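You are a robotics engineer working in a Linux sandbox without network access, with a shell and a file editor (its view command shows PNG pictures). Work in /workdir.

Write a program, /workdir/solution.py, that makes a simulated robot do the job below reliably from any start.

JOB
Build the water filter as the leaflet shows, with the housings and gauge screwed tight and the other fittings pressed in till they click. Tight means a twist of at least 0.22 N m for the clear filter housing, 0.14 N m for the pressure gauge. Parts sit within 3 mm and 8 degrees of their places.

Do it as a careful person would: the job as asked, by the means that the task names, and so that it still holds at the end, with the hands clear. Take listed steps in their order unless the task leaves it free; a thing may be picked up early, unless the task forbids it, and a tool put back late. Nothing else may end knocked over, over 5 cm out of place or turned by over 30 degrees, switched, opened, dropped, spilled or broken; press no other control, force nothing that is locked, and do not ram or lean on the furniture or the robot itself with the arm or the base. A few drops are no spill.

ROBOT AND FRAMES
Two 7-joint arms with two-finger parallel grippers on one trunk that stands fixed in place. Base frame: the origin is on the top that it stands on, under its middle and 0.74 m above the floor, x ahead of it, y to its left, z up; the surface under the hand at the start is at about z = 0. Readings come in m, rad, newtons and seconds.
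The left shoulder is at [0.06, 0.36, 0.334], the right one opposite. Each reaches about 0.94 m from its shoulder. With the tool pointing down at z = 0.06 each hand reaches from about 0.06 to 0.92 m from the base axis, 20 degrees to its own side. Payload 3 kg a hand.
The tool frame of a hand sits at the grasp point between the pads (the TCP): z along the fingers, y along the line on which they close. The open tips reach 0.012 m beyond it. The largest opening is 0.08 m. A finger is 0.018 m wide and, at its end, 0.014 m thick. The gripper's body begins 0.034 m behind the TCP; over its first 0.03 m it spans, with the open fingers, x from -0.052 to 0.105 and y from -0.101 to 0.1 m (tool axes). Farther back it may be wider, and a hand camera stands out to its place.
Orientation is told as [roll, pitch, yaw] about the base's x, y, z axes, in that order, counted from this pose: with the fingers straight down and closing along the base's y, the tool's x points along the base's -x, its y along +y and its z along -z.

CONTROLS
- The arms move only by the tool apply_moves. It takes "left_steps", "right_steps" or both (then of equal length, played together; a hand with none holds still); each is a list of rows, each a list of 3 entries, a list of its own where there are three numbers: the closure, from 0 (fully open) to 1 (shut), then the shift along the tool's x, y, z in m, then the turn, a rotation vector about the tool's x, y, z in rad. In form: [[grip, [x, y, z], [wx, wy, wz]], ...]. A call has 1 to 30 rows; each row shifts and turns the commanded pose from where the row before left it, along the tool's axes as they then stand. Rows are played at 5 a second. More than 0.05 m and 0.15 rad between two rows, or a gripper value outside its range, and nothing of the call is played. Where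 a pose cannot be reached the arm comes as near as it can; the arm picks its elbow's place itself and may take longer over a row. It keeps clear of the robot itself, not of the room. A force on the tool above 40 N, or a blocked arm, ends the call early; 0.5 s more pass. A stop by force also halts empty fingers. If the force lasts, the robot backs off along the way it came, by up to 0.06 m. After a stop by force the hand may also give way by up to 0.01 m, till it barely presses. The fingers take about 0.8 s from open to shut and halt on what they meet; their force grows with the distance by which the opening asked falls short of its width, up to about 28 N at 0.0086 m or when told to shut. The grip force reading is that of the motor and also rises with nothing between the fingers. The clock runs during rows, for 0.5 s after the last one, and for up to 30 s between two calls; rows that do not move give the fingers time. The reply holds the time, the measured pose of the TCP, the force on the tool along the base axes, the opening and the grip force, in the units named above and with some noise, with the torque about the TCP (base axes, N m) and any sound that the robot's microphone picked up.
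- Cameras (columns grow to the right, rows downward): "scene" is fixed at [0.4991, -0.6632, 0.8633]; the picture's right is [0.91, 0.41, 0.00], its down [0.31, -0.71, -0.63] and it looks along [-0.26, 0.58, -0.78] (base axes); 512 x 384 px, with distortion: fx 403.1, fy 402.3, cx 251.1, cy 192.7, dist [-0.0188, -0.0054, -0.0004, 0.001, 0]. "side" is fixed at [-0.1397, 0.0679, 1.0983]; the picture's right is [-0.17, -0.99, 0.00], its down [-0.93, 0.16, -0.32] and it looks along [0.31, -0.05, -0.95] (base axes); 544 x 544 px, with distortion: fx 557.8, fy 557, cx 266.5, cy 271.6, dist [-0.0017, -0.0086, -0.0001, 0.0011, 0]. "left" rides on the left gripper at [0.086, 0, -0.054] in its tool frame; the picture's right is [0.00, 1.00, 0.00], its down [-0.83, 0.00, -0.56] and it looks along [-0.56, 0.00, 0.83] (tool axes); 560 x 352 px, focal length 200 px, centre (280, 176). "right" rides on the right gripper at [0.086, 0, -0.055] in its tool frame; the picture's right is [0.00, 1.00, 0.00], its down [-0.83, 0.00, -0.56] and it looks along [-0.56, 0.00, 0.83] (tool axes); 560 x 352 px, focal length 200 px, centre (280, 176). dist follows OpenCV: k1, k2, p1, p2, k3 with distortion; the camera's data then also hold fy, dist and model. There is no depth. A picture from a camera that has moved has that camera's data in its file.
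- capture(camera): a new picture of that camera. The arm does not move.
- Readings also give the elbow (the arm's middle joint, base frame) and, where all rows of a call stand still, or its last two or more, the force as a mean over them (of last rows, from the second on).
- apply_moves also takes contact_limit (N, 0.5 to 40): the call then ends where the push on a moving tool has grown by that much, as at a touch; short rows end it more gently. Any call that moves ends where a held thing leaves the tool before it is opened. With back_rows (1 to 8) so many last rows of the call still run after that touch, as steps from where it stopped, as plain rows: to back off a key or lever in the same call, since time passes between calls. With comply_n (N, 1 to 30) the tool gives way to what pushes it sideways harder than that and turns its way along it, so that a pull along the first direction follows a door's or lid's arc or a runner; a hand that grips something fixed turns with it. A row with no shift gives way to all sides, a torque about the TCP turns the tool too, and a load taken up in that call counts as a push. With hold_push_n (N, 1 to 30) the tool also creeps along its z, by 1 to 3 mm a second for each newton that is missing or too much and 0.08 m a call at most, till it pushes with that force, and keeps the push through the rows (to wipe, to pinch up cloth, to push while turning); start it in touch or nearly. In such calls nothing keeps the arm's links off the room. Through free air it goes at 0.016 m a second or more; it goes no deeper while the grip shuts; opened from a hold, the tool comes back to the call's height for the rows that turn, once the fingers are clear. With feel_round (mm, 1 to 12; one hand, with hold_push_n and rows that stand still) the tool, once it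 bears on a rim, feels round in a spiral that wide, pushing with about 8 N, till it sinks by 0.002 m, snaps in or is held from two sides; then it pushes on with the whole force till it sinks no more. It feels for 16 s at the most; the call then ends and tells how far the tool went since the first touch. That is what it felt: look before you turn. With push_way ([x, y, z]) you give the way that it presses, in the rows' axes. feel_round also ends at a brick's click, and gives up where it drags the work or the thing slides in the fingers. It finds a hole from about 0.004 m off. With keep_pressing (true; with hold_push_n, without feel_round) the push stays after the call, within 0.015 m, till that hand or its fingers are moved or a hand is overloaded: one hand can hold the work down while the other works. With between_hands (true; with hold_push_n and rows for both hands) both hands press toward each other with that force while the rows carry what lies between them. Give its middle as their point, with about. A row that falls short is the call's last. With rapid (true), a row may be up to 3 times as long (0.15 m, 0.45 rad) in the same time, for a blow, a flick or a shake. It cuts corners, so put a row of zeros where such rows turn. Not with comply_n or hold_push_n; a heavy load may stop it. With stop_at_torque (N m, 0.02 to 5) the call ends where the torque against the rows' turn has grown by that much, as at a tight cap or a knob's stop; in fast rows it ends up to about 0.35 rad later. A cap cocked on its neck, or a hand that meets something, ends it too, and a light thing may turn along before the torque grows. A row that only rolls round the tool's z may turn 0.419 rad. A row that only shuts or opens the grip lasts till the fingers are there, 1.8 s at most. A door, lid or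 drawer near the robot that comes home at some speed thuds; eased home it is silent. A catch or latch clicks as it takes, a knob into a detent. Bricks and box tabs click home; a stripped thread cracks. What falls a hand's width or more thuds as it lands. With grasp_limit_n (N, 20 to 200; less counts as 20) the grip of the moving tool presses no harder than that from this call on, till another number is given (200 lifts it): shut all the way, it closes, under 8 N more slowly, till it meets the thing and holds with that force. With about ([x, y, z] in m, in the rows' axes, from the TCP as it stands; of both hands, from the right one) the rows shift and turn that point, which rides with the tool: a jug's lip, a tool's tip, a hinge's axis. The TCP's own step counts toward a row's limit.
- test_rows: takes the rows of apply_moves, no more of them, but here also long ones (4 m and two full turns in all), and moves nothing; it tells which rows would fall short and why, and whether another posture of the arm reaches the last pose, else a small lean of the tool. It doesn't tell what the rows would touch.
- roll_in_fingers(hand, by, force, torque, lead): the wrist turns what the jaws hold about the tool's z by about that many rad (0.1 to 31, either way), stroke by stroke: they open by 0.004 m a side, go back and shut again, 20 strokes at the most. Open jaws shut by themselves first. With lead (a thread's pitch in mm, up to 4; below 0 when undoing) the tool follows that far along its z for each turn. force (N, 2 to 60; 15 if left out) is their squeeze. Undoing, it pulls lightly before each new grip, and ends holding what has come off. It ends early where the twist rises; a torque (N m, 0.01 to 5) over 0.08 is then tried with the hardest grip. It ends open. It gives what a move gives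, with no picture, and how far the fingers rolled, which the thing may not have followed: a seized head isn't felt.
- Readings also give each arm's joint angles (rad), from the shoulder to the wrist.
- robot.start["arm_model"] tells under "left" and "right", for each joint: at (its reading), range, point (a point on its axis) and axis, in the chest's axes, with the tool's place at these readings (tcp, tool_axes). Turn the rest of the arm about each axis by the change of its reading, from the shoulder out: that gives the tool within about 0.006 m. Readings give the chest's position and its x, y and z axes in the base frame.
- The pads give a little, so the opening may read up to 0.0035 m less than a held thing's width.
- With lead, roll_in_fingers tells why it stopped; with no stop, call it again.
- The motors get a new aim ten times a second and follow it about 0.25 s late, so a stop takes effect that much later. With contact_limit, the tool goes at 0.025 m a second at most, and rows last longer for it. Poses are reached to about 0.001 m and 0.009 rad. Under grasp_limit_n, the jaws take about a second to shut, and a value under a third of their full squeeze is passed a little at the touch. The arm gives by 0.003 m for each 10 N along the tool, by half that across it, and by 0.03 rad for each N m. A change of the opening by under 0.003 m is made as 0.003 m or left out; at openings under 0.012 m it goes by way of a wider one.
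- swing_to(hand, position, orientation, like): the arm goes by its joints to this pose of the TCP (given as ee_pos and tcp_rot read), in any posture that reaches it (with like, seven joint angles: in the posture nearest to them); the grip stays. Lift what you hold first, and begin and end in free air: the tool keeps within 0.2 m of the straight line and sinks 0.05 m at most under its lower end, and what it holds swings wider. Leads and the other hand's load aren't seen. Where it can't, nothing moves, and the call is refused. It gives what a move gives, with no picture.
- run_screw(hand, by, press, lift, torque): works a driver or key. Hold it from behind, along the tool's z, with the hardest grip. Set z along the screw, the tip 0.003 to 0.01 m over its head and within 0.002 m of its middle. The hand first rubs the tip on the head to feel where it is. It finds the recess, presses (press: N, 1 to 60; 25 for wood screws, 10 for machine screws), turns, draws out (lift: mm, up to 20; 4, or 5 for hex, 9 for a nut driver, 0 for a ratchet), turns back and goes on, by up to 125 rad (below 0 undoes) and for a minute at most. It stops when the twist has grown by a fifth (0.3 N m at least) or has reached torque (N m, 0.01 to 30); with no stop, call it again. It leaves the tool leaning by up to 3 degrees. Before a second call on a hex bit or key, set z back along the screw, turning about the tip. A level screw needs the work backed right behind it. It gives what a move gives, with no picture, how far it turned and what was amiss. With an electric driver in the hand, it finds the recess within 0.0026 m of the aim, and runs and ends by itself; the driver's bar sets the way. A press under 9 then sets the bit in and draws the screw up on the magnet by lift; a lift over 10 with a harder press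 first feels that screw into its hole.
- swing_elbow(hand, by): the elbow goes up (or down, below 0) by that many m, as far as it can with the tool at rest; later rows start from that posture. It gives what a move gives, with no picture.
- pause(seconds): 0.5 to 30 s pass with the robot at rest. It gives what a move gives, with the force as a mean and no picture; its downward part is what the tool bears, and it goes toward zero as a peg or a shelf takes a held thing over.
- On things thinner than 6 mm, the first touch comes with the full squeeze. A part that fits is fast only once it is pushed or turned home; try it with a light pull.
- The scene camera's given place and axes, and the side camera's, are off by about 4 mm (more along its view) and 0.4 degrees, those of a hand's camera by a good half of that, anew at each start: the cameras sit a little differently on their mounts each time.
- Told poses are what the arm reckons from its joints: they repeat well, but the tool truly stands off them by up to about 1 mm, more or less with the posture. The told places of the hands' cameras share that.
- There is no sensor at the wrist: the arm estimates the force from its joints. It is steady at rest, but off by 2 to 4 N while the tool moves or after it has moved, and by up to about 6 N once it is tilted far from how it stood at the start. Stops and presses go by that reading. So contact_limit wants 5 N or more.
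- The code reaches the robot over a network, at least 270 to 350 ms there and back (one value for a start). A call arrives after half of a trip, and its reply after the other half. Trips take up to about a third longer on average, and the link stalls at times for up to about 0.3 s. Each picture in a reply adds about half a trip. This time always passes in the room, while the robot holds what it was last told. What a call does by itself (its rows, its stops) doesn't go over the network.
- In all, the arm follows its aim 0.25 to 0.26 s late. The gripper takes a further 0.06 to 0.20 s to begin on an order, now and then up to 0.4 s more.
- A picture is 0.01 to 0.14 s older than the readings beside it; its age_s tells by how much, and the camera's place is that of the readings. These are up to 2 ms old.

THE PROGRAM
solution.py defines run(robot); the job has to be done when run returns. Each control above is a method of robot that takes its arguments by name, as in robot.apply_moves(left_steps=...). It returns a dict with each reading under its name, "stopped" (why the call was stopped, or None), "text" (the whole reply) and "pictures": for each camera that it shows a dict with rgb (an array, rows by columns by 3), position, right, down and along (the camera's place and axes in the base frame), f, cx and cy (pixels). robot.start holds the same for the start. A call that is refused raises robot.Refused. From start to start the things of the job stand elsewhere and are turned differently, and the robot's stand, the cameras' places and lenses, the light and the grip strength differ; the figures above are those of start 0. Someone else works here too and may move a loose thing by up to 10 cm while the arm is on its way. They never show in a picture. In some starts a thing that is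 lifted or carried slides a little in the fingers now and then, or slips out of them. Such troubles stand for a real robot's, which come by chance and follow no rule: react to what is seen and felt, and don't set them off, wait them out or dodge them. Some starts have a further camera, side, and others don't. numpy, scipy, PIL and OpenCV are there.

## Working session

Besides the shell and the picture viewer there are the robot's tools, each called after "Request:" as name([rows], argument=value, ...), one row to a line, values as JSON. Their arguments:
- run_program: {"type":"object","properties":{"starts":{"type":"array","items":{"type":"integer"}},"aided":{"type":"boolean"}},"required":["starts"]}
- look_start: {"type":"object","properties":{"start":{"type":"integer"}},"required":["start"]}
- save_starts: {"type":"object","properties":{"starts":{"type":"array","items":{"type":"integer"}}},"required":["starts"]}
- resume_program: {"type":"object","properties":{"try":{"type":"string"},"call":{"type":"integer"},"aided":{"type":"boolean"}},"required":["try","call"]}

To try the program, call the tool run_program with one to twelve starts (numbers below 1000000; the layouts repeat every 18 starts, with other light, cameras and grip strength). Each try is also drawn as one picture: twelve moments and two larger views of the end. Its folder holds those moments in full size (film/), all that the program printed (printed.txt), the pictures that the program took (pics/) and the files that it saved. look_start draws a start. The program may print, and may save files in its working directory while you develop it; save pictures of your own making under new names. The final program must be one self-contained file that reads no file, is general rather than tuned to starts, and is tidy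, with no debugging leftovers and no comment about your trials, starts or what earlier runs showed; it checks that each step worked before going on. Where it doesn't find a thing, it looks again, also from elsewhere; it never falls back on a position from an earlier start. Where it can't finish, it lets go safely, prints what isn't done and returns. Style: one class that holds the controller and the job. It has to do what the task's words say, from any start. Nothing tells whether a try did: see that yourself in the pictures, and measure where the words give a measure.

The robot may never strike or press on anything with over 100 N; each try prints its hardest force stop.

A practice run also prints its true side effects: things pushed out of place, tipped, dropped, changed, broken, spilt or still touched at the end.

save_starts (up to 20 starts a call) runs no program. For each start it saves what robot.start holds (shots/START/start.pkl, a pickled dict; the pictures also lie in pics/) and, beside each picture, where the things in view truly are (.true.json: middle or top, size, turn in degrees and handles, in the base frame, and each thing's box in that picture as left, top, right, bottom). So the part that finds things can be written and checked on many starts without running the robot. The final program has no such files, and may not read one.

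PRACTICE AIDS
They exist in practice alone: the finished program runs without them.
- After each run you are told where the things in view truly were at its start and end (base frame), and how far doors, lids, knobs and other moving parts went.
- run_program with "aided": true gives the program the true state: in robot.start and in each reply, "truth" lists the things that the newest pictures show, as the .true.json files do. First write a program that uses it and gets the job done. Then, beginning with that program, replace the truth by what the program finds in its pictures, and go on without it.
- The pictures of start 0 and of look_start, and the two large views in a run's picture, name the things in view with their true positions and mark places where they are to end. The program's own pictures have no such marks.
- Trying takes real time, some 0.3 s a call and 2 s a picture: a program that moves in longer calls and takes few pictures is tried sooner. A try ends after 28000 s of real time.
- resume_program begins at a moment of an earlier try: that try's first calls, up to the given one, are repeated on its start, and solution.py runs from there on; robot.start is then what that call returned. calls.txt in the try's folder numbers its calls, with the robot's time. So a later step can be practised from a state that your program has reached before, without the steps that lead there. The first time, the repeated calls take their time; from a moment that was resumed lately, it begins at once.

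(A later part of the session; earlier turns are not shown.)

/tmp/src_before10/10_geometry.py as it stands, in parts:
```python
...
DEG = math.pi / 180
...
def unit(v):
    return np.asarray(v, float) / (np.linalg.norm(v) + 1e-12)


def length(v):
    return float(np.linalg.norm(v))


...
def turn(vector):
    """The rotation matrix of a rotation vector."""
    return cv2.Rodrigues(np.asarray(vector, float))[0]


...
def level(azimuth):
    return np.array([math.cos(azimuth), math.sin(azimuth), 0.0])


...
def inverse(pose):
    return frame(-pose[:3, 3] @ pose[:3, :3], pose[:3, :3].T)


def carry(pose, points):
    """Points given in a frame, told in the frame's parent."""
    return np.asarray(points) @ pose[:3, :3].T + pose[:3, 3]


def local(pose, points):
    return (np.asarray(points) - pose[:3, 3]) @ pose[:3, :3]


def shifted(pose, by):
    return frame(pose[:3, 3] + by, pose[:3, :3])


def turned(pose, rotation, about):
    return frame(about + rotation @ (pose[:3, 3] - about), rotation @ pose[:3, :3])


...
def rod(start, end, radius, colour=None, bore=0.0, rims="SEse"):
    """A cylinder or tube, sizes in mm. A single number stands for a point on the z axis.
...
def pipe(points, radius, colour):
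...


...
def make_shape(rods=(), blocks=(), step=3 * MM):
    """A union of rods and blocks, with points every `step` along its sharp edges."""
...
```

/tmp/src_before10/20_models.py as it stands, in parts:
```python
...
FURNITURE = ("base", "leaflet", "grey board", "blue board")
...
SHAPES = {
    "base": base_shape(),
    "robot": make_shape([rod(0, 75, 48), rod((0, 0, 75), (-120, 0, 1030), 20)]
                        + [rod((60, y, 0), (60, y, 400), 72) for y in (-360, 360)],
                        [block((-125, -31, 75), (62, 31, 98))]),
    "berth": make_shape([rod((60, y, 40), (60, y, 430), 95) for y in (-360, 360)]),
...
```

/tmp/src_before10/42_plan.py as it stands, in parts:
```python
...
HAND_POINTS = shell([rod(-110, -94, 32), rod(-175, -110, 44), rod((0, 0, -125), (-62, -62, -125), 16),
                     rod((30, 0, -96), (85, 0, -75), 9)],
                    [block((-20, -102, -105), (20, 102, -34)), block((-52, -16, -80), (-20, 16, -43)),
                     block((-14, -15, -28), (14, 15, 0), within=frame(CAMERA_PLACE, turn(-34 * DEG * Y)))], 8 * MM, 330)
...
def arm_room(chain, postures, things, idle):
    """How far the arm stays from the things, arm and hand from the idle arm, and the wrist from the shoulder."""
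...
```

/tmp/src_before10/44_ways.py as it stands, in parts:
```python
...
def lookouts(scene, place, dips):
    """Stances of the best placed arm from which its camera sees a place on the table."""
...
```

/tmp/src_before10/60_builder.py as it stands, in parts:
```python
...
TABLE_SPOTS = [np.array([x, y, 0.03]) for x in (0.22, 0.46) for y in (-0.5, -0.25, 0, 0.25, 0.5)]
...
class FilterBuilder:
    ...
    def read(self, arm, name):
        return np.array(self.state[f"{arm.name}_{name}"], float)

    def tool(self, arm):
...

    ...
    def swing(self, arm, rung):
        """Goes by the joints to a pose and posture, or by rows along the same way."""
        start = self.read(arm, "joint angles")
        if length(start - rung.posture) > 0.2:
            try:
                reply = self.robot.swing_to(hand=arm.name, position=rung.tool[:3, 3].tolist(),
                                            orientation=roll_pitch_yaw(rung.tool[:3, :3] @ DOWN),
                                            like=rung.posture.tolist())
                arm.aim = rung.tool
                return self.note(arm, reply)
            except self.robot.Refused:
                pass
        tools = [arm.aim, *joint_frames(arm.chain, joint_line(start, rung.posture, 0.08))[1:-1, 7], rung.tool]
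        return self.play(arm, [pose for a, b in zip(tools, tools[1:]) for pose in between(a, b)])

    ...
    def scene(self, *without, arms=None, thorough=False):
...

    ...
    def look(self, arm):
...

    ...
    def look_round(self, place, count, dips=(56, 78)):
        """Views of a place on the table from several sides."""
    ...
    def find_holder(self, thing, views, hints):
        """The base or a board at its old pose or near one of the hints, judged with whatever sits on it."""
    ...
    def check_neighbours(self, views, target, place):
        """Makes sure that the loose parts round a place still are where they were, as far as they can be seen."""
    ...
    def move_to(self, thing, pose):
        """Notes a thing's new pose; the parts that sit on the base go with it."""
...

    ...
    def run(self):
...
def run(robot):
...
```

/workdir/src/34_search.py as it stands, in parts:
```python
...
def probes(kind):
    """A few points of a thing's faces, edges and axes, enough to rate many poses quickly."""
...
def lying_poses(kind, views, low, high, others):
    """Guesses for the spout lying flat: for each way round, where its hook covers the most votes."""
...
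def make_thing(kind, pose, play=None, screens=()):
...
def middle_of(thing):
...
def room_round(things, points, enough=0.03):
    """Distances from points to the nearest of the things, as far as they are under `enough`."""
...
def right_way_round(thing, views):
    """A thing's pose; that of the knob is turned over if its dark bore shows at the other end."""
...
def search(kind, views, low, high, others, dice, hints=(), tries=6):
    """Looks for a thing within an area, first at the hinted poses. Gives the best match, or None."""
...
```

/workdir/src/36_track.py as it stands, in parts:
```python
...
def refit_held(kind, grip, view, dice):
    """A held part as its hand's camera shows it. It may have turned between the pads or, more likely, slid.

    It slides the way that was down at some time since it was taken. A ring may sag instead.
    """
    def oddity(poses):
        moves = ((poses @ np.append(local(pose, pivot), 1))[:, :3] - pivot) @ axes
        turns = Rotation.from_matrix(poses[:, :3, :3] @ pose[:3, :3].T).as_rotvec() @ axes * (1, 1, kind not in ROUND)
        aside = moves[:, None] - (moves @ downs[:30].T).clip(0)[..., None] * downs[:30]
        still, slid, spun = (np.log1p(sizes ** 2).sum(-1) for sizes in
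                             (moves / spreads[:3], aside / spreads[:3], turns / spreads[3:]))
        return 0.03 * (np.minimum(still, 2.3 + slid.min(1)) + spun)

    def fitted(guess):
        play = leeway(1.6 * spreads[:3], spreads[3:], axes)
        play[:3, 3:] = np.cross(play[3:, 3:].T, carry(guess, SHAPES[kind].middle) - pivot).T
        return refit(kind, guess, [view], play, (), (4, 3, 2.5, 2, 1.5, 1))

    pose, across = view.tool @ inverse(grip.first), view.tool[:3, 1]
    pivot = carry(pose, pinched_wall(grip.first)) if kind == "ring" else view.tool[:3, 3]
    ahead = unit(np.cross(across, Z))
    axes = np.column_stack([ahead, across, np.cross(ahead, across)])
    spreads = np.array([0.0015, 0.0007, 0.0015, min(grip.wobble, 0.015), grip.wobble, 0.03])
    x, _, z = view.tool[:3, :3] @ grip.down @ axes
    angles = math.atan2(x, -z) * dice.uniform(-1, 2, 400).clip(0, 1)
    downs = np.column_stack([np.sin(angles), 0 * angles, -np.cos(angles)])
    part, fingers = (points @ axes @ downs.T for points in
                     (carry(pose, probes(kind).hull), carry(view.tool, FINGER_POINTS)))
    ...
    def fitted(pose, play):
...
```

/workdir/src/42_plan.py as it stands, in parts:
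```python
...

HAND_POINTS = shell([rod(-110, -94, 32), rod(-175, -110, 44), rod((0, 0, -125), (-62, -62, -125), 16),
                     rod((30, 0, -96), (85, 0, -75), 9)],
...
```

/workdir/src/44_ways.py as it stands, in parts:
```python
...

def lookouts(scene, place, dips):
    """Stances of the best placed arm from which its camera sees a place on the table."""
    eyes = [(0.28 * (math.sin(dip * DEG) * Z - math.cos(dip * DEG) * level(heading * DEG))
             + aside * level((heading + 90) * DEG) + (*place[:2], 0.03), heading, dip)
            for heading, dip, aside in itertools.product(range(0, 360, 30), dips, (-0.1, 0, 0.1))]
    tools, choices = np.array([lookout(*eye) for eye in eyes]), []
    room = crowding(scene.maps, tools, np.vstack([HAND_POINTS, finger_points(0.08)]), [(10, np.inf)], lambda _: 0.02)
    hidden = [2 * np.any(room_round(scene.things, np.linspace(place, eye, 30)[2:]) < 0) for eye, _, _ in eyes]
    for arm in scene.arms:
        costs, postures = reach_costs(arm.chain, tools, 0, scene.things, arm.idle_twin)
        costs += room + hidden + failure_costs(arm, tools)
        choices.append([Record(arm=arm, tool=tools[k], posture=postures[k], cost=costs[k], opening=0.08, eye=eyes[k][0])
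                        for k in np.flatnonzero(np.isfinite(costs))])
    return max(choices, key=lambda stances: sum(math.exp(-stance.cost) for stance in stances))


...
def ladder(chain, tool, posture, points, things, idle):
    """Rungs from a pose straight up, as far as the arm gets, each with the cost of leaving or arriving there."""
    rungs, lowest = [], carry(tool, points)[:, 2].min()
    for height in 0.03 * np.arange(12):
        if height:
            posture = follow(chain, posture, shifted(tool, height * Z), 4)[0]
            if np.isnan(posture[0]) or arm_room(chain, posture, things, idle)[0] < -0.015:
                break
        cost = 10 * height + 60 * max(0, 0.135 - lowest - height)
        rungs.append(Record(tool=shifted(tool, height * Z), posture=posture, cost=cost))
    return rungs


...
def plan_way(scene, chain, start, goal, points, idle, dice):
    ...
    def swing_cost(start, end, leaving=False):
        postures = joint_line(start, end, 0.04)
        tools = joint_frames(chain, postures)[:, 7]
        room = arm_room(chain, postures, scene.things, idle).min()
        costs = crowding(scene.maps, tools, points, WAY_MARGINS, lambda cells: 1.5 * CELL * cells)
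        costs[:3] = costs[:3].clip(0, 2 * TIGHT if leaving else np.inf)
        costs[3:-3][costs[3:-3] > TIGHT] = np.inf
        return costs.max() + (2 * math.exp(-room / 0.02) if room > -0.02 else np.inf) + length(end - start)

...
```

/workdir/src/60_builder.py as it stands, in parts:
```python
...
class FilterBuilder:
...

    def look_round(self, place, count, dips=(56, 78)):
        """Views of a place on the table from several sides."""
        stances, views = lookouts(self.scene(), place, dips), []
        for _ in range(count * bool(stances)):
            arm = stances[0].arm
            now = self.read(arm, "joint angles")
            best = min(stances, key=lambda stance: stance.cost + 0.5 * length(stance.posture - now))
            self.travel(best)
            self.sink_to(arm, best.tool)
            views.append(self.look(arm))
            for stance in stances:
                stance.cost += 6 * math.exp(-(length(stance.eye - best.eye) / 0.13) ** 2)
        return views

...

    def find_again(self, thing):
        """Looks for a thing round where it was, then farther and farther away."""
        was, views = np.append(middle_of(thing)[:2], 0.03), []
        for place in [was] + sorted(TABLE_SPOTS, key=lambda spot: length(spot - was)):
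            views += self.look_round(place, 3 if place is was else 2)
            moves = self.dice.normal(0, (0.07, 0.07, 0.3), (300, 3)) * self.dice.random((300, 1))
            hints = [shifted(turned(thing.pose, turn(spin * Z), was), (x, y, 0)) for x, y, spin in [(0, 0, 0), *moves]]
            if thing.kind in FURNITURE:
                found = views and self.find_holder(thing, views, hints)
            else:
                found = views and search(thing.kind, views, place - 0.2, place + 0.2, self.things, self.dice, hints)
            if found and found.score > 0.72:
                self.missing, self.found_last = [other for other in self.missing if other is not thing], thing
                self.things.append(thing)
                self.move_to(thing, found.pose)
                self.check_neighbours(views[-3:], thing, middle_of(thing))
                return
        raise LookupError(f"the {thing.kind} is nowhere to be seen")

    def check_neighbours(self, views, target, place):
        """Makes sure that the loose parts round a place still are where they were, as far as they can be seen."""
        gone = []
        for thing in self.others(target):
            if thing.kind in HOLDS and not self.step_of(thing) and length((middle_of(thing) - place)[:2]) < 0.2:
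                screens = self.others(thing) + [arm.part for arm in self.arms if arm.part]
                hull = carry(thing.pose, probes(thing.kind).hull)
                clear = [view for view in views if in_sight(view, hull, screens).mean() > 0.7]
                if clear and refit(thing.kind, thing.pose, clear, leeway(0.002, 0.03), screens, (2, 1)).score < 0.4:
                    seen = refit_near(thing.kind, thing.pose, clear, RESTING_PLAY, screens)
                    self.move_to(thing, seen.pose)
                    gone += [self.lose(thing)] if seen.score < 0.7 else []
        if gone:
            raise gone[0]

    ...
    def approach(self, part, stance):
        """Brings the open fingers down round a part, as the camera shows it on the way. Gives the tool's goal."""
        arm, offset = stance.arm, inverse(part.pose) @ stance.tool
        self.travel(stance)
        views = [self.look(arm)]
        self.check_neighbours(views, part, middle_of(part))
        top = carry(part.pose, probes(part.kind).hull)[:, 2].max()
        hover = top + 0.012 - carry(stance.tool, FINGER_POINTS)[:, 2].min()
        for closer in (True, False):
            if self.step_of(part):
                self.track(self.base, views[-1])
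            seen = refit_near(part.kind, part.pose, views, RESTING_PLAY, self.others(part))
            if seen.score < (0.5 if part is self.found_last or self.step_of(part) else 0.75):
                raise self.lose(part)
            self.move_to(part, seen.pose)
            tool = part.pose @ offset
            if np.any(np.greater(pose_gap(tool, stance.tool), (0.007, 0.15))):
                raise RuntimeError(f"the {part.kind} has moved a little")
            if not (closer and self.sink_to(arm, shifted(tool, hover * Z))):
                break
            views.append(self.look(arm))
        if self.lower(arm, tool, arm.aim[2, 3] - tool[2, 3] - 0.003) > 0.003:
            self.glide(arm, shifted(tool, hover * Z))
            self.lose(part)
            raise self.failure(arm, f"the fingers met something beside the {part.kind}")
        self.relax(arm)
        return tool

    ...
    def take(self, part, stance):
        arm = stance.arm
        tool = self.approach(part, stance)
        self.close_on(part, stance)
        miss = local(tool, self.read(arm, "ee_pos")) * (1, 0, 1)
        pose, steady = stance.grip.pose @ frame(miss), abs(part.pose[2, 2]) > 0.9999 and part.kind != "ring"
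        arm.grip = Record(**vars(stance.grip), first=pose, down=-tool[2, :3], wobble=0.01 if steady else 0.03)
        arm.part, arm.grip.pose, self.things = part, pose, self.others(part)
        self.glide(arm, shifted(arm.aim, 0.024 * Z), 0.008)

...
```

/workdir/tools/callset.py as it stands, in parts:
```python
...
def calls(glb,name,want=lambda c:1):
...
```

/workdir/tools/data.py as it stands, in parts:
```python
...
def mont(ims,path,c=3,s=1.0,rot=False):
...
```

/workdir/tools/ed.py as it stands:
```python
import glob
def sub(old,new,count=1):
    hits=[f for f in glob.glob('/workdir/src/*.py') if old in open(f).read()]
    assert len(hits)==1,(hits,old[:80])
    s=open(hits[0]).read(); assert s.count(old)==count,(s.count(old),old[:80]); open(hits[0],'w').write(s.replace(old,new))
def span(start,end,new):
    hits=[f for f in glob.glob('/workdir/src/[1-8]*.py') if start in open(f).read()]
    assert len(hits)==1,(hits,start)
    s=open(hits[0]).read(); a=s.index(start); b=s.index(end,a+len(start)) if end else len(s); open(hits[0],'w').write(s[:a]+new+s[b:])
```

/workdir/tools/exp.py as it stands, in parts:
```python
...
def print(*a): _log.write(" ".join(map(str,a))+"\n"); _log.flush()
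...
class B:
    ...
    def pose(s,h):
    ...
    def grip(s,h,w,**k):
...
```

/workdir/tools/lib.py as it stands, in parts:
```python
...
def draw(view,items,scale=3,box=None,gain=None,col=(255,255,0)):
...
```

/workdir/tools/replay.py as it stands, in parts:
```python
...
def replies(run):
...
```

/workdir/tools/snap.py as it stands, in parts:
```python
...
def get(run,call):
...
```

```bash
cd /workdir/runs && grep -E "^ 16[6-9] " 024_start149/log.txt | grep " \. r" | cut -c1-700; grep -E "^ 15[0-9] .*MOVE" 024_start149/log.txt | cut -c1-250; cd ../tools; export OMP_NUM_THREADS=1; cat > /tmp/a.py <<'E'
from snap import *
from lib import *
b=get('024_start149',168)
np.set_printoptions(precision=4)
arm=b.arms[1]; q=b.read(arm,'joint angles'); T=b.tool(arm); print(q); print(T)
for t in b.things+[b.walls]:
    r=room_round([t],carry(T,HAND_POINTS),0.06)
    if r.min()<0.04: print(t.kind,r.min(),HAND_POINTS[r.argmin()],carry(T,HAND_POINTS[r.argmin()]))
print(replies('024_start149')[1][168][2]['text'][-900:])
E
python < /tmp/a.py 2>&1 | tail -32; python pics.py 024_start149 166
```

```text
 167  316.0   . r 9 {'contact_limit': 8} [355.8 -34.4 58.3] e[0.6 0.2 -0.1] [-1.8 4.8 -3.4] F [3.5, 3.0, 2.1] Mz 0.44 op 29.1 
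 168  318.7   . r 13 {'contact_limit': 27} [355.7 -34.1 57.2] e[0.6 0.6 11.8] [1.3 -9.3 6.6] F [-0.8, -1.2, -2.3] Mz 0.3 op 29.1  ! the right wrist leant on something, up to 52 N heard: snap hardest press of base, trunk or arm so far: 51 N stopped in row 10 (right hand): the arm was blocked (hand on something outside); the commanded pose is now the measured one
 169  321.2   . r 5  [355.5 -33.6 97.0] e[-0.2 0.5 -0.2] [0.0 0.0 0.0] F [2.3, 1.4, 3.6] Mz 0.23 op 47.0  ! the right wrist leant on something, up to 18 N hardest press of base, trunk or arm so far: 51 N
 151  282.9 MOVE knob right [305.7 148.2 22.9] tilt30 op47 c5.7 -> right [355.6 -34.9 56.4] tilt60 op47 c6.5 final w29 z16 gc1.6 cpu28 real402
replayed to 169 ['g', 'advance', 'put', 'let_go', 'play', 'call']
[ 0.658  0.408 -0.11   2.522  1.742  1.042  0.241]
[[-0.14    0.9642 -0.2253  0.3557]
 [ 0.4784  0.2651  0.8372 -0.0341]
 [ 0.8669  0.0095 -0.4983  0.0572]
 [ 0.      0.      0.      1.    ]]
base 0.030320796044291536 [-0.02    0.0734 -0.034 ] [ 0.437  -0.0527  0.0575]
black 0.006098885378130664 [-0.0433  0.0077 -0.1705] [ 0.4076 -0.1956  0.1047]
gauge 0.01822787564346463 [ 0.008 -0.102 -0.034] [ 0.2639 -0.0858  0.0801]
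stopper 0.03165430371387611 [-0.007  -0.0591 -0.034 ] [ 0.3074 -0.0816  0.0676]
knob 0.02603799833314201 [-0.0035 -0.0109 -0.034 ] [ 0.3533 -0.0671  0.071 ]
6, -0.12, -0.06]
left_opening: 0.0451
left_grip_force: 0.0
left_joint angles: [-0.239, -0.599, -0.01, 2.346, -0.003, 1.253, 0.003]
left_elbow: [-0.0471, 0.335, 0.642]
right_ee_pos: [0.3557, -0.0341, 0.0572]
right_tcp_rot: [0.019, 1.049, -1.286]
right_contact_force: [-0.8, -1.2, -2.3]
right_moment: [-0.25, -0.11, 0.3]
right_opening: 0.0291
right_grip_force: 38.8
right_joint angles: [0.658, 0.408, -0.11, 2.522, 1.742, 1.042, 0.241]
right_elbow: [0.2239, -0.2439, 0.5921]
right joints allow a turn about the tool's z of: [1.745, -3.84]
the right wrist leant on something, up to 52 N
chest position: [-0.0002, 0.0, 0.334]
chest axes: [[1.0, 0.0, 0.0002], [0.0, 1.0, -0.0001], [-0.0002, 0.0001, 1.0]]
heard: snap
hardest press of base, trunk or arm so far: 51 N
stops so far: 1
stopped in row 10 (right hand): the arm was blocked (hand on something outside); the commanded pose is now the measured one
```

```bash
cd /workdir && cat src/40_arm.py
```

```text
# ------------------------------------------------------------- kinematics

EASY_POSTURE = np.array([0, 0.1, 0, 2.3, 0, 0.7, 0])
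TIGHTEST_ELBOW = 2.97
# The ways in which the wrist may be bent and the elbow swung out, the usual ones first.
POSTURE_STYLES = ((1, 0), (-1, 0), (1, -0.7), (1, 0.7), (-1, -0.7), (-1, 0.7), (1, -1.15), (1, 1.15))


def make_chain(model, chest):
    """The fixed steps between an arm's joints, each of which turns about its own z."""
    steps, before = [], inverse(chest)
    for point, axis, at in zip(model["point"], model["axis"], model["at"]):
        joint = frame(point, turn_onto(Z, unit(axis)))
        steps.append(inverse(before) @ joint @ frame(axes=turn(-at * Z)))
        before = joint
    tool = frame(model["tcp"], Rotation.from_matrix(np.transpose(model["tool_axes"])).as_matrix())
    low, high = np.transpose(model["range"]) + [[0.1], [-0.1]]
    low[3], high[3] = 0.85, TIGHTEST_ELBOW
    return Record(steps=steps, tip=inverse(before) @ tool, low=low, high=high, shoulder=(steps[0] @ steps[1])[:3, 3])


def joint_frames(chain, postures):
    """For each posture, the frames of the seven joints and of the tool."""
    postures = np.atleast_2d(postures)
    spins = np.tile(np.eye(4), postures.shape + (1, 1))
    spins[..., 0, 0] = spins[..., 1, 1] = np.cos(postures)
    spins[..., 1, 0] = np.sin(postures)
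    spins[..., 0, 1] = -spins[..., 1, 0]
    frames = [chain.steps[0] @ spins[:, 0]]
    for k in range(1, 7):
        frames.append(frames[-1] @ chain.steps[k] @ spins[:, k])
    return np.stack(frames + [frames[-1] @ chain.tip], 1)


def follow(chain, postures, goals, rounds=3, ease=0.0):
    """The postures that reach the goals by the least joint motion, as the arm's own control does; nan if none.

    With `ease`, the elbow also settles toward standing upright over the line from shoulder to wrist.
    """
    postures = np.array(postures, float, ndmin=2)
    live = np.isfinite(postures).all(1)
    angles, goals = postures[live], np.reshape(goals, (-1, 4, 4))[live]
    for left in range(rounds * live.any(), 0, -1):
        frames = joint_frames(chain, angles)
        axes, tool = frames[:, :7, :3, 2], frames[:, 7]
        rates = np.concatenate([np.cross(axes, tool[:, None, :3, 3] - frames[:, :7, :3, 3]), axes], 2)
        spin = Rotation.from_matrix(goals[:, :3, :3] @ tool[:, :3, :3].transpose(0, 2, 1)).as_rotvec()
        error = np.hstack([goals[:, :3, 3] - tool[:, :3, 3], spin])
        drift = -ease * (left > 2) * angles * (0, 0, 1, 0, 0, 0, 0)
        wanted = error - np.einsum("nji,nj->ni", rates, drift)
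        push = np.linalg.solve(rates.transpose(0, 2, 1) @ rates + 1e-5 * np.eye(6), wanted[..., None])
        step = drift + (rates @ push)[..., 0]
        size = np.abs(step).max(1, keepdims=True)
        angles = angles + step / np.maximum(1, size / 0.5)
        reached = (size[:, 0] < 0.02) & np.all((chain.low - 0.03 < angles) & (angles < chain.high + 0.03), 1)
        postures[live] = np.where(reached[:, None], angles, np.nan)
    return postures


def postures_for(chain, goals, bend=1, swivel=0.0):
    """Postures that reach the goals with the wrist bent one way (1) or the other (-1); nan if none."""
    def aim(joint, have, want):
        frames = joint_frames(chain, postures)
        axis = frames[:, joint, :3, 2]
        have, want = np.cross(axis, have(frames)), np.cross(axis, want)
        postures[:, joint] += np.arctan2(np.sum(np.cross(have, want) * axis, 1), np.sum(have * want, 1))

    folds = np.linspace(3.0, 0.5, 26)
    spans = joint_frames(chain, np.outer(folds, np.eye(7)[3]))[:, 4, :3, 3] - chain.shoulder
    wrist = goals[:, :3, 3] - 0.207 * goals[:, :3, 2] - chain.shoulder
    postures = np.tile(EASY_POSTURE * (1, 1, 1, 1, 1, bend, 1) + swivel * np.eye(7)[2], (len(goals), 1))
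    offset = -0.088 * wrist * (1, 1, 0) / np.linalg.norm(wrist[:, :2], axis=1, keepdims=True)
    for _ in range(2):
        postures[:, 3] = np.interp(np.linalg.norm(wrist + offset, axis=1), np.linalg.norm(spans, axis=1), folds)
        for joint in (0, 1):
            aim(joint, lambda frames: frames[:, 4, :3, 3] - chain.shoulder, wrist + offset)
        for joint in (4, 5) if bend > 0 else (5,):
            aim(joint, lambda frames: frames[:, 7, :3, 2], goals[:, :3, 2])
        frames = joint_frames(chain, postures)
        offset = frames[:, 4, :3, 3] - frames[:, 7, :3, 3] + 0.207 * frames[:, 7, :3, 2]
    aim(6, lambda frames: frames[:, 7, :3, 0], goals[:, :3, 0])
    middle = (chain.low + chain.high) / 2
    return follow(chain, wrap(postures - middle) + middle, goals, 7, ease=float(not swivel))


def posture_costs(chain, postures):
    """How awkward postures are; inf beyond the joints' ranges."""
    spare = np.minimum(postures - chain.low, chain.high - postures)
    costs = np.sum(np.exp(-spare.clip(0) / (0.2, 0.2, 0.2, 0.05, 0.3, 0.12, 0.2)), 1) * 2 + 0.15 * postures[:, 4] ** 2
    return np.where(np.all(spare > 0, 1), costs + 0.8 * postures[:, 2] ** 2, np.inf)


ARM_RADII = np.array([80, 85, 75, 70, 65, 55, 55, 60]) * MM


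def arm_balls(frames):
    """Centres of balls that cover an arm from the upper arm to the last joint."""
    upper, elbow, wrist, tool = (frames[:, k, :3, 3] for k in (2, 3, 4, 7))
    forearm, side, pointing = (frames[:, k, :3, 2] for k in (4, 5, 7))
    back = forearm * np.sign(np.sum(forearm * (elbow - wrist), 1, keepdims=True))
    return np.stack([upper, elbow, wrist + 0.27 * back, wrist + 0.14 * back, wrist, wrist + 0.07 * side,
                     wrist - 0.07 * side, tool - 0.207 * pointing], 1)


def arm_thing(chain, posture):
    """An arm at rest as an obstacle for the other one, with the berth that the robot keeps round it."""
    frames = joint_frames(chain, posture)[0]
    joints = [chain.shoulder * (1, 1, 0), *frames[[1, 2, 3, 4], :3, 3], carry(frames[7], -0.207 * Z), frames[6, :3, 3]]
    axles = [(carry(frames[k], -0.08 * Z), carry(frames[k], 0.08 * Z)) for k in (1, 3)]
    links = [rod((a + 0.07 * unit(a - b)) / MM, (b + 0.07 * unit(b - a)) / MM, 100, rims="")
             for a, b in [*zip(joints, joints[1:]), *axles]]
    hand = block((-75, -125, -130), (135, 125, 35), within=frames[7], edges=False)
    return Record(kind="arm", shape=make_shape(links, [hand], 1.0), pose=np.eye(4))
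```

View /workdir/start0/pics/000_scene.png

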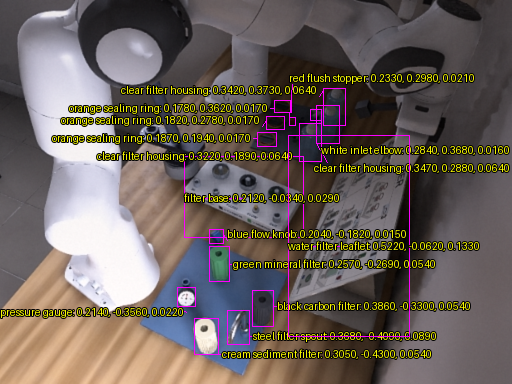

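```bash
cd /workdir/tools; export OMP_NUM_THREADS=1; cat > /tmp/a.py <<'E'
from callset import *
from lib import *
np.set_printoptions(precision=1,suppress=True)
ims=[]
for c in calls('024_start149','refit_held',lambda c:c.args[0]=='spout'):
    kind,g,v,dice=c.args; t=[t for t in c.truth if 'spout' in t['name']][0]
    pr=make_thing(kind,v.tool@inverse(g.first))
    g.down=-g.first[2,:3]
    f=refit_held(kind,g,v,dice)
    print(c.call,'prior',1000*(middle_of(pr)-t['centre'])@v.tool[:3,:3],'fit',1000*(middle_of(f)-t['centre'])@v.tool[:3,:3],'s%.2f'%f.score,'foot',1000*local(v.tool,f.pose[:3,3]),1000*local(v.tool,pr.pose[:3,3]))
    if c.call in (202,208,235):
        ims.append(draw(v,[(f.shape,f.pose)],1.5,box=[100,0,460,352])); ims.append(draw(v,[(f.shape,pr.pose)],1.5,box=[100,0,460,352]))
mont(ims[::2]+ims[1::2],'/tmp/p.png',3)
E
python < /tmp/a.py
```

```text
202 prior [-1.4  0.9 -1.3] fit [-2.1  1.9  3.8] s1.16 foot [67.   0.9 54.6] [67.2  0.  50.2]
204 prior [-0.8  0.8 -1.6] fit [-0.8  1.9 -0.3] s1.04 foot [67.8  0.6 50.7] [67.2 -0.  50.2]
206 prior [-0.8  0.9 -0.4] fit [-2.9  1.6  8.2] s1.19 foot [65.6  1.  57.9] [67.2  0.  50.2]
208 prior [-0.5 -0.2 -1. ] fit [-2.   1.   2.1] s1.04 foot [66.2  1.  52.7] [67.2  0.  50.2]
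233 prior [3.  0.6 2.4] fit [-1.7  1.7  2.1] s1.05 foot [63.   0.7 49.5] [67.2  0.  50.2]
235 prior [4.1 0.7 2.5] fit [-1.2  1.9  2.3] s1.09 foot [62.   0.9 50. ] [67.2  0.  50.2]
238 prior [2.9 1.3 2.8] fit [-1.9  2.   2.7] s1.08 foot [62.7  0.5 49.8] [67.2  0.  50.2]
240 prior [3.1 1.  2.3] fit [-1.4  2.2  2.5] s1.12 foot [62.9  0.9 50.1] [67.2 -0.  50.2]
243 prior [3.4 0.9 3.1] fit [-1.6  1.9  2.7] s1.02 foot [62.6  0.4 49.6] [67.2  0.  50.2]
245 prior [2.8 1.2 3.1] fit [-1.5  2.2  2.7] s1.15 foot [63.2  0.8 49.3] [67.2 -0.  50.2]
247 prior [3.  1.3 2.7] fit [-1.   2.   1.7] s1.12 foot [64.   0.6 48. ] [67.2 -0.  50.2]
250 prior [3.7 1.  2.8] fit [-0.5  1.4  2. ] s1.14 foot [63.6  0.5 48.5] [67.2  0.  50.2]
```

View /tmp/p.png

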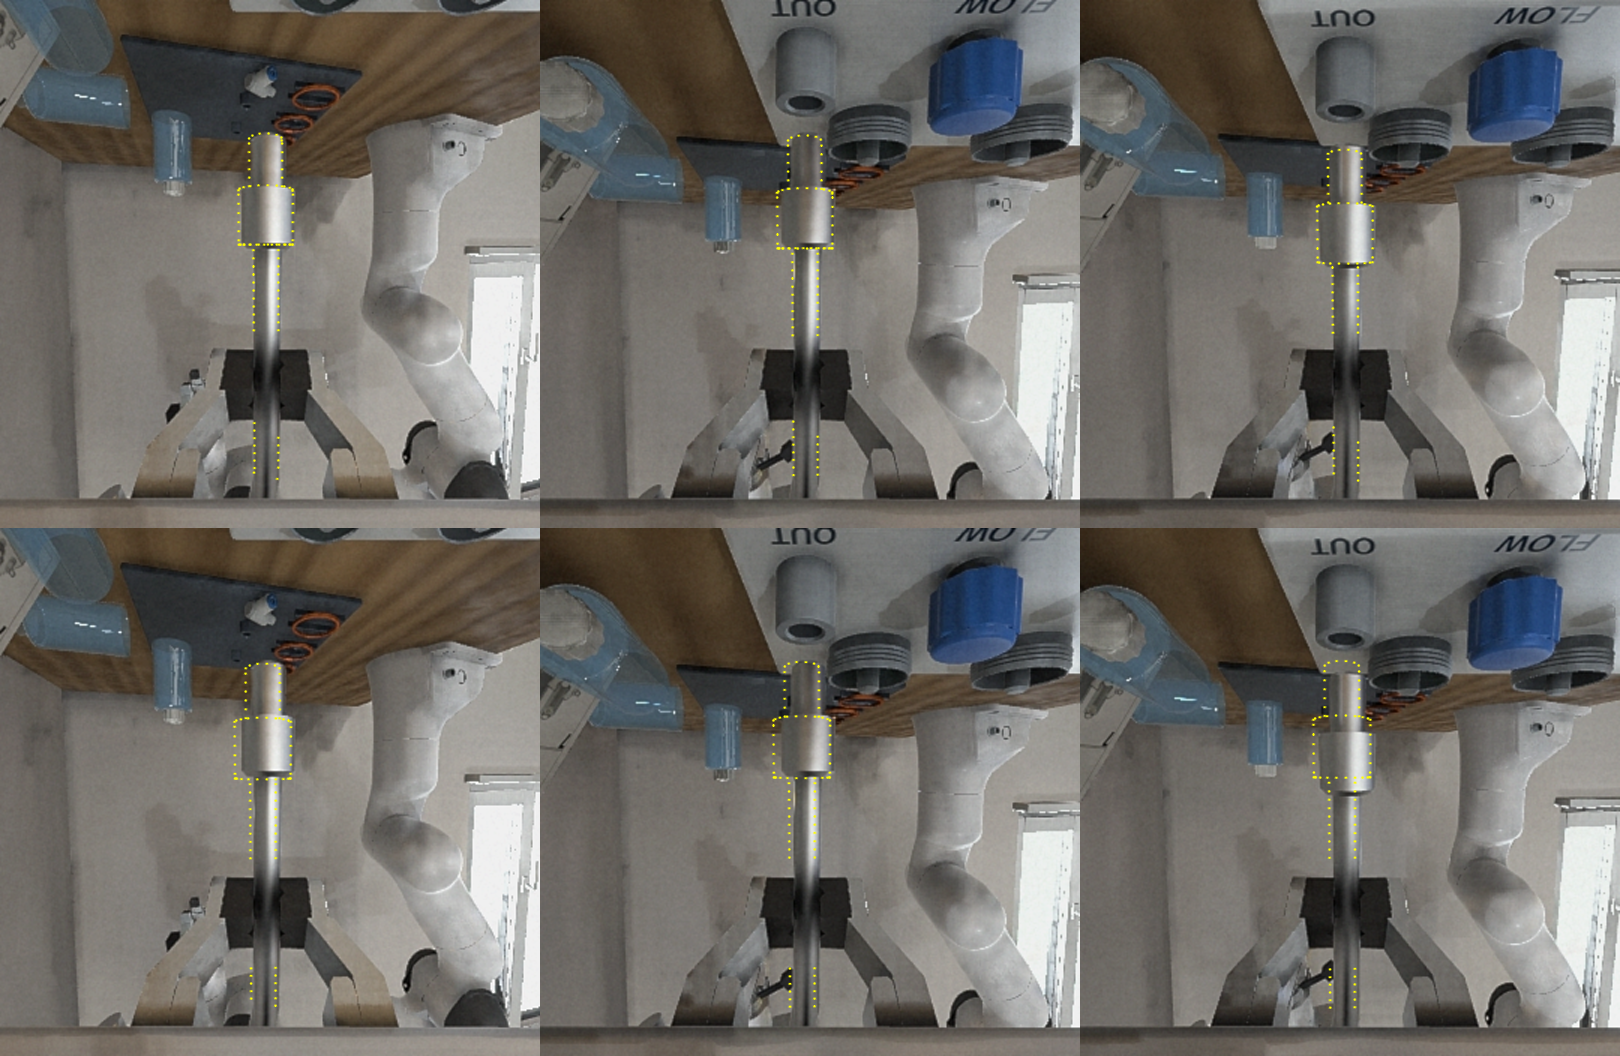

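```bash
cd /workdir/tools; export OMP_NUM_THREADS=1; (python callset.py 023_start108 023_start114 023_start126 023_start127 023_start133 & python callset.py 023_start134 023_start138 023_start139 023_start140 023_start141; wait) 2>&1 | tail -3
cat > /tmp/a.py <<'E'
from callset import *
import lib
from lib import *
np.set_printoptions(precision=1,suppress=True,linewidth=200)
C=[c for g in ('019*','020*','023*','024*') for c in calls(g,'refit_held',lambda c:c.args[0]=='spout')]
print(len(C))
def shape(rt,rc,rs):
    bend = [(29.8 * (1 - math.cos(a)), 0, 124.1 + 29.8 * math.sin(a)) for a in np.linspace(0, 162 * DEG, 9)]
    tube = pipe([(0, 0, 38)] + bend, rt, "steel")
    tube[-1].rims = "E"
    return make_shape(tube + [rod(0, 18, rs, "steel", rims="S"), rod(18, 37.5, rc, "steel")])
rows={}
for var in ((4.55,9.8,5.9),(4.35,9.5,5.7),(4.2,9.4,5.6)):
  SHAPES['spout']=shape(*var); probes.cache_clear()
  for c in C:
    if len(c.args)!=4: continue
    kind,g,v,dice=c.args; t=[t for t in c.truth if 'spout' in t['name']][0]
    if not hasattr(g,'first'): continue
    pr=make_thing(kind,v.tool@inverse(g.first)); g.down=-g.first[2,:3]; g.wobble=0.03
    f=refit_held(kind,g,v,np.random.default_rng(0)); ah=unit(np.cross(v.tool[:3,1],Z)); ah*=np.sign(ah@v.tool[:3,2]); A=np.column_stack([ah,v.tool[:3,1],Z])
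    r=rows.setdefault((c.run[1:3]+c.run[9:],c.call),[str(1000*(middle_of(pr)-t['centre'])@A)]); r.append(str(1000*(f.pose-pr.pose)[:3,3]@A)+'%.2f'%f.score)
for k,r in rows.items(): print(*k,*r)
E
python < /tmp/a.py
```

```text
Not done: ring, ring, ring, cream, black, green, housing, housing, housing, elbow, gauge, stopper, knob, spout (the cream is nowhere to be seen).
Not done: ring, cream, black, green, housing, housing, housing, elbow, gauge, stopper, knob, spout (there is no way to get the ring to its place).
Not done: ring, ring, ring, cream, black, green, housing, housing, housing, elbow, gauge, stopper, knob, spout (the cream is nowhere to be seen).
42
23108 660 [-0.3  0.4  0.1] [ 0.1  1.2 -0.2]0.97 [0.7 1.3 0.2]1.03 [0.9 1.3 0.6]1.05
23108 662 [ 1.1  0.2 -0.5] [0.2 1.  0. ]0.90 [ 0.4  0.6 -0. ]0.93 [0.6 0.5 0.3]0.97
23114 463 [-0.5 -1.2  0.4] [0.7 0.7 1.1]0.93 [1.  0.7 0.7]0.84 [1.  0.6 0.4]0.91
23114 465 [-0.3 -0.3  0.2] [ 2.  -0.4  0.4]0.92 [ 1.4 -0.4  0.8]0.91 [ 1.6 -0.6  1.1]0.94
23127 494 [-0.7  0.3 -0.5] [-1.  -1.1  1.5]0.92 [-0.8 -1.1  1.3]0.89 [ 0.3 -0.8  0.6]0.91
23127 496 [-1.3  0.5  0.5] [ 1.5 -1.3  1.4]0.97 [-0.5 -1.1 -0.4]0.88 [-0.8 -1.3  0.6]0.96
23134 461 [-0.8  0.4 -0.6] [-0.3 -0.8  0.4]0.94 [ 0.2 -0.8  0.4]0.95 [ 0.4 -0.8  0.8]0.98
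23134 463 [0.7 0.5 0.1] [-0.7 -0.2  0.7]0.92 [-0.8 -0.9  0.6]0.89 [-0.7 -1.2  0.6]0.95
23138 448 [0.1 0.7 0. ] [-0.5 -0.5  0.7]0.94 [-0.1 -0.5  0.6]0.90 [-0.3 -0.3 -0.7]0.98
23138 450 [ 0.7  1.3 -0.1] [-0.6 -0.4  0.9]1.03 [-0.3 -0.4  1.4]0.97 [-0.6 -0.2  0.2]0.96
23139 427 [1.6 1.3 0.2] [-3.2 -0.3 -0.1]0.98 [-2.5  0.1  0.5]0.95 [-2.4 -0.   0.6]0.93
23139 429 [ 1.1  1.4 -0.3] [-2.6  0.6  0.1]0.92 [-2.1  0.5  0.5]0.89 [-2.1 -0.1  0.7]0.89
23141 453 [ 0.2 -0.   0.6] [-1.7 -0.5  0.5]0.95 [-1.2 -0.4  0.8]0.91 [-0.9 -0.4  1. ]0.90
23141 455 [ 0.6 -0.1  0.6] [-2.1 -1.   0.3]1.00 [-1.7 -1.1  0.6]0.94 [-1.5 -1.   0.7]0.93
24149 202 [-0.4  0.9  1.9] [ 7.6  1.  -2.6]1.22 [ 7.3  1.1 -2.7]1.26 [ 7.1  1.1 -2.7]1.27
24149 204 [-1.   0.8  1.5] [ 7.5  1.1 -2.3]1.19 [ 0.8  1.5 -0.9]1.09 [ 0.2  1.4 -0.8]1.11
24149 206 [0.1 0.9 0.9] [ 8.   1.1 -2.6]1.22 [ 6.7  1.1 -2.5]1.25 [ 5.   1.  -2.4]1.25
24149 208 [-0.7 -0.2  0.9] [ 1.3  0.8 -0.3]1.04 [ 0.2  0.9 -0.4]1.02 [ 0.2  1.4 -0.5]1.10
24149 233 [ 0.6  0.6 -3.8] [1.5 0.7 4. ]1.05 [1.4 0.8 4.1]1.05 [1.1 0.9 4. ]1.10
24149 235 [ 0.2  0.7 -4.8] [2.3 0.9 4.7]1.09 [2.5 1.  4.6]1.10 [2.4 0.9 4.6]1.12
24149 238 [ 1.1  1.3 -3.9] [1.8 0.5 4.2]1.08 [1.7 0.7 4.2]1.10 [1.2 0.7 4.1]1.12
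24149 240 [ 0.5  1.  -3.9] [2.  0.9 3.7]1.12 [2.1 1.  3.7]1.15 [1.8 1.  3.7]1.17
24149 243 [ 0.9  0.9 -4.4] [1.2 0.5 4.3]1.03 [2.  0.7 4.3]1.05 [1.8 0.8 4.3]1.08
24149 245 [ 1.3  1.2 -3.9] [1.2 0.8 3.9]1.15 [0.1 0.9 3.8]1.14 [0.5 0.7 3.9]1.15
24149 247 [ 0.8  1.3 -4. ] [-0.2  0.6  3.9]1.12 [-0.1  0.8  4. ]1.08 [-0.2  0.9  4. ]1.11
24149 250 [ 0.7  1.  -4.6] [0.2 0.5 4. ]1.14 [-0.5  0.6  4. ]1.15 [-1.   0.6  3.9]1.17
```

```bash
cd /workdir/tools; export OMP_NUM_THREADS=1; cat > /tmp/b.py <<'E'
from ed import *
sub('''        return 0.03 * (np.minimum(still, 2.3 + slid.min(1)) + spun)
''','''        weight = 0.09 if kind == "spout" else 0.03
        return np.minimum(weight * still, 0.07 + weight * slid.min(1)) + weight * spun
''')
sub('''        arm.grip = Record(**vars(stance.grip), first=pose, down=-tool[2, :3], wobble=0.01 if steady else 0.03)
''','''        down = -(pose if part.kind == "spout" else tool)[2, :3]
        arm.grip = Record(**vars(stance.grip), first=pose, down=down, wobble=0.01 if steady else 0.03)
''')
sub('rod(-175, -110, 44)','rod(-140, -110, 44), rod(-180, -140, 51)')
sub('''    rungs, lowest = [], carry(tool, points)[:, 2].min()
''','''    rungs, lowest = [], carry(tool, points)[:, 2].min()
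    least_room = min(-0.015, arm_room(chain, posture, things, idle)[0])
''')
sub('''arm_room(chain, posture, things, idle)[0] < -0.015:''','''arm_room(chain, posture, things, idle)[0] < least_room:''')
sub('''        room = arm_room(chain, postures, scene.things, idle).min()
''','''        room = arm_room(chain, postures, scene.things, idle)
        if room.min() < min(-0.02, room[0] - 0.002 if leaving else 0):
            return np.inf
''')
sub('''(2 * math.exp(-room / 0.02) if room > -0.02 else np.inf)''','''2 * math.exp(-room.min() / 0.02)''')
span('def lookouts(','    tools, choices =','''def lookouts(scene, place, dips, distance):
    """Stances of the best placed arm from which its camera sees a place on the table."""
    eyes = [(distance * (math.sin(dip * DEG) * Z - math.cos(dip * DEG) * level(heading * DEG)
                         + aside * level((heading + 90) * DEG)) + (*place[:2], 0.03), heading, dip)
            for heading, dip, aside in itertools.product(range(0, 360, 30), dips, (-0.36, 0, 0.36))]
''')
sub('''    def look_round(self, place, count, dips=(56, 78)):''','''    def look_round(self, place, count, dips=(56, 78), distance=0.28):''')
sub('lookouts(self.scene(), place, dips), []','lookouts(self.scene(), place, dips, distance), []')
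sub('(length(stance.eye - best.eye) / 0.13) ** 2','(2.15 * length(stance.eye - best.eye) / distance) ** 2')
span('    def find_again(self','    def check_neighbours','''    def find_part(self, kind, views, place, hints):
        """A part as the views show it round a place, or None. A doubtful find gets a closer look."""
        area = place - 0.2, place + 0.2
        found = search(kind, views, *area, self.things, self.dice, hints + lying_poses(kind, views, *area, self.things))
        close = 0.55 < found.score < 0.9 and self.look_round(middle_of(found), 3, distance=0.14 + found.shape.reach)
        if close:
            views, area = close, (middle_of(found) - 0.05, middle_of(found) + 0.05)
            found = search(kind, views, *area, self.things, self.dice, [found.pose])
        return Record(pose=right_way_round(found, views), score=found.score)

    def find_again(self, thing):
        """Looks for a thing round where it was, then farther and farther away."""
        was, views, best = np.append(middle_of(thing)[:2], 0.03), [], Record(score=0)
        for count, place in enumerate([was] + sorted(TABLE_SPOTS, key=lambda spot: length(spot - was))):
            views += self.look_round(place, 2 if count else 3)
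            moves = self.dice.normal(0, (0.07, 0.07, 0.3), (300, 3)) * self.dice.random((300, 1))
            hints = [shifted(turned(thing.pose, turn(spin * Z), was), (x, y, 0)) for x, y, spin in [(0, 0, 0), *moves]]
            if views:
                found = (self.find_holder(thing, views, hints) if thing.kind in FURNITURE
                         else self.find_part(thing.kind, views, place, hints))
                best = found if found.score > best.score else best
            if best.score > 0.72 - 0.012 * count:
                self.missing, self.found_last = [other for other in self.missing if other is not thing], thing
                self.things.append(thing)
                self.move_to(thing, best.pose)
                self.check_neighbours(views[-3:], thing, middle_of(thing))
                return
        raise LookupError(f"the {thing.kind} is nowhere to be seen")

''')
sub('''            self.move_to(part, seen.pose)
            tool = part.pose @ offset''','''            self.move_to(part, right_way_round(seen, views))
            tool = part.pose @ offset''')
E
python < /tmp/b.py; sed -i 's/for var in (.*/for var in ((4.55,9.8,5.9),):/' /tmp/a.py; python < /tmp/a.py | tail -26; cat par.sh; sed -n 1,60p t_plan.py
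```

```text
23108 660 [-0.3  0.4  0.1] [ 0.1  1.2 -0.1]0.98
23108 662 [ 1.1  0.2 -0.5] [ 0.2  0.8 -0.4]0.88
23114 463 [-0.5 -1.2  0.4] [0.6 0.9 0.9]0.93
23114 465 [-0.3 -0.3  0.2] [ 2.  -0.4  0.4]0.92
23127 494 [-0.7  0.3 -0.5] [-1.  -1.   0.4]0.84
23127 496 [-1.3  0.5  0.5] [ 1.1 -1.2  0. ]0.88
23134 461 [-0.8  0.4 -0.6] [-0.3 -0.8  0.5]0.93
23134 463 [0.7 0.5 0.1] [-0.7 -0.2  0.7]0.92
23138 448 [0.1 0.7 0. ] [-0.6 -0.5  0.4]0.95
23138 450 [ 0.7  1.3 -0.1] [-0.6 -0.4  0.9]1.03
23139 427 [1.6 1.3 0.2] [-2.9  0.4  0. ]0.96
23139 429 [ 1.1  1.4 -0.3] [ 0.2  1.  -0.1]0.88
23141 453 [ 0.2 -0.   0.6] [-1.2 -0.6  0.3]0.91
23141 455 [ 0.6 -0.1  0.6] [ 0.8 -0.6 -0.2]0.95
24149 202 [-0.4  0.9  1.9] [-0.1  0.6 -0.9]1.05
24149 204 [-1.   0.8  1.5] [ 1.   1.  -0.9]1.05
24149 206 [0.1 0.9 0.9] [ 0.5  0.7 -0.9]1.06
24149 208 [-0.7 -0.2  0.9] [ 0.4  0.8 -0.4]0.95
24149 233 [ 0.6  0.6 -3.8] [ 0.6  0.7 -0.5]0.85
24149 235 [ 0.2  0.7 -4.8] [1.  0.7 0.6]0.83
24149 238 [ 1.1  1.3 -3.9] [1.6 0.5 0.7]0.92
24149 240 [ 0.5  1.  -3.9] [0.5 0.5 0. ]0.84
24149 243 [ 0.9  0.9 -4.4] [1.5 0.5 0.3]0.88
24149 245 [ 1.3  1.2 -3.9] [0.9 0.9 0.3]0.94
24149 247 [ 0.8  1.3 -4. ] [-0.2  0.6  3.9]1.12
24149 250 [ 0.7  1.  -4.6] [0.7 0.4 0.2]0.94
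#!/bin/bash
cd /workdir/tools; export OMP_NUM_THREADS=1; f=$1; shift
(python $f "range(0,9)" "$@" > /tmp/o1 2>&1 &  python $f "range(9,18)" "$@" > /tmp/o2 2>&1; wait); cat /tmp/o1 /tmp/o2
import sys,time
from lib import *
np.set_printoptions(suppress=True,precision=2,linewidth=200)
PARK=np.array([-0.25,-0.6,0,2.35,0,1.25,0])
SEAT={'ring':(55,55),'cream':(37,56),'black':(37,56),'green':(37,56),'housing':(45.4,129),'elbow':(35.7,47.7),'gauge':(40,45.5),'stopper':(35,45.5),'knob':(40.5,52.5),'spout':(35.5,53.5)}
import os
if not os.path.exists('/workdir/view/walls.pkl'):
    o={}
    for s in range(18):
        W,_=col_views(s); wy=0.4+table_edge(W[3:6],np.array([.55,.4,0]),Y,.35); o[s]=(0.45+table_edge(W[3:6],np.array([.45,wy-.17,0]),X,.15),wy)
    pickle.dump(o,open('/workdir/view/walls.pkl','wb'))
WALLS=pickle.load(open('/workdir/view/walls.pkl','rb'))
def setup(s):
    st=load(s)['start']; chest=frame(st['chest position'],np.transpose(st['chest axes']))
    arms=[Record(name=h,chain=make_chain(st['arm_model'][h],chest),failures=[]) for h in ('left','right')]
    for a,b in (arms,arms[::-1]): a.idle_twin=arm_thing(b.chain,PARK)
    T=[make_thing(k,at_rest(k,p,[]) if k in HOLDS else p) for k,p in pickle.load(open(f'/workdir/view/found{s}.pkl','rb'))]
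    return arms,T+[make_thing('robot',np.eye(4)),make_thing('walls',frame((*WALLS[s],0)))]
def tilt(t): return round(angle_between(t[:3,2],-Z)/DEG)
if __name__=='__main__':
  for s in eval(sys.argv[1]):
    arms,T=setup(s); base=T[0]; t0=time.time(); line=''
    jobs=[('ring',c) for c in COLLARS.values()]+list(COLLARS.items())+[('housing',c) for c in COLLARS.values()]+list(PORTS.items())
    for kind,xy in jobs:
        seat=base.pose@frame(np.array((*xy,SEAT[kind][0]))*MM,turn(Z*math.pi*(kind=='elbow'))); line+=f" {kind[:2]}:"
        for n in range(4):
          for styles in (False,True):
            opts=[]
            for part in [t for t in T if t.kind==kind and not hasattr(t,'done')]:
                O=[t for t in T if t is not part]
                sc=Record(arms=arms,things=O,maps=relief(O+[make_thing('berth',np.eye(4))]),thorough=styles)
                opts.append(plan_move(sc,part,seat,(SEAT[kind][1]-SEAT[kind][0])*MM,2+2*n))
            m=min(opts,key=lambda o:o.cost); part=m.part
            if m.cost<12: break
          if m.cost>1e3: line+='XXXXX'; break
          if m.cost>6 or n: line+=f"{m.take.arm.name[0].upper()}{tilt(m.take.tool)}/{tilt(m.put.tool)}={m.cost:.0f}"+'*'*styles+'~'*int(m.take.grip.cost>1.4)
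          if m.put.final: break
          line+='P>' if m.put.part[2,3]>.035 else 'S>' if m.put.depth else '>'; part.pose=m.put.part
        part.pose=shifted(seat,-Z*{'ring':.021,'housing':.0074,'gauge':.0037}.get(kind,0)); part.done=1
    print(s,f'{time.time()-t0:.0f}s',line,flush=True)
```

```bash
cd /workdir/tools; export OMP_NUM_THREADS=1; cat > /tmp/b.py <<'E'
from ed import *
span('        still, slid, spun = (np.log1p','    def fitted(guess)','''        still, slid = (np.log1p((sizes / spreads[:3]) ** 2) @ (depthwise, 1, 1) for sizes in (moves, aside))
        spun = np.log1p((turns / spreads[3:]) ** 2) @ (1, depthwise, 1)
        return 0.03 * (np.minimum(still, 2.3 + slid.min(1)) + spun)

''')
sub('''    pose, across = view.tool @ inverse(grip.first), view.tool[:3, 1]
''','''    pose, across, depthwise = view.tool @ inverse(grip.first), view.tool[:3, 1], 3 if kind == "spout" else 1
''')
sub('''It slides the way that was down at some time since it was taken. A ring may sag instead.
''','''It slides the way that was down at some time since it was taken. A ring may sag instead. The spout's
    distance from the camera is hard to see, so a change of that needs more evidence.
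''')
E
python < /tmp/b.py; python < /tmp/a.py | tail -14; ./par.sh t_plan.py > /tmp/new.txt; sed -i 's/rod(-180, -140, 51)/rod(-175, -140, 44)/' ../src/42_plan.py; ./par.sh t_plan.py > /tmp/old.txt;  sed -i 's/rod(-175, -140, 44)/rod(-180, -140, 51)/' ../src/42_plan.py; diff <(cut -d' ' -f1,3- /tmp/old.txt) <(cut -d' ' -f1,3- /tmp/new.txt); grep -c XXX /tmp/new.txt
```

```text
23141 453 [ 0.2 -0.   0.6] [-1.  -0.6  0.7]0.90
23141 455 [ 0.6 -0.1  0.6] [-2.1 -1.   0.3]1.00
24149 202 [-0.4  0.9  1.9] [-0.1  0.6 -0.9]1.05
24149 204 [-1.   0.8  1.5] [ 0.   0.6 -0.8]1.03
24149 206 [0.1 0.9 0.9] [ 1.4  1.  -0.7]1.12
24149 208 [-0.7 -0.2  0.9] [ 0.6  0.8 -0.4]1.02
24149 233 [ 0.6  0.6 -3.8] [1.5 0.7 4. ]1.05
24149 235 [ 0.2  0.7 -4.8] [2.3 0.9 4.7]1.09
24149 238 [ 1.1  1.3 -3.9] [1.8 0.5 4.2]1.08
24149 240 [ 0.5  1.  -3.9] [2.  0.9 3.7]1.12
24149 243 [ 0.9  0.9 -4.4] [1.2 0.5 4.3]1.03
24149 245 [ 1.3  1.2 -3.9] [1.2 0.8 3.9]1.15
24149 247 [ 0.8  1.3 -4. ] [-0.2  0.6  3.9]1.12
24149 250 [ 0.7  1.  -4.6] [0.2 0.5 4. ]1.14
1
```

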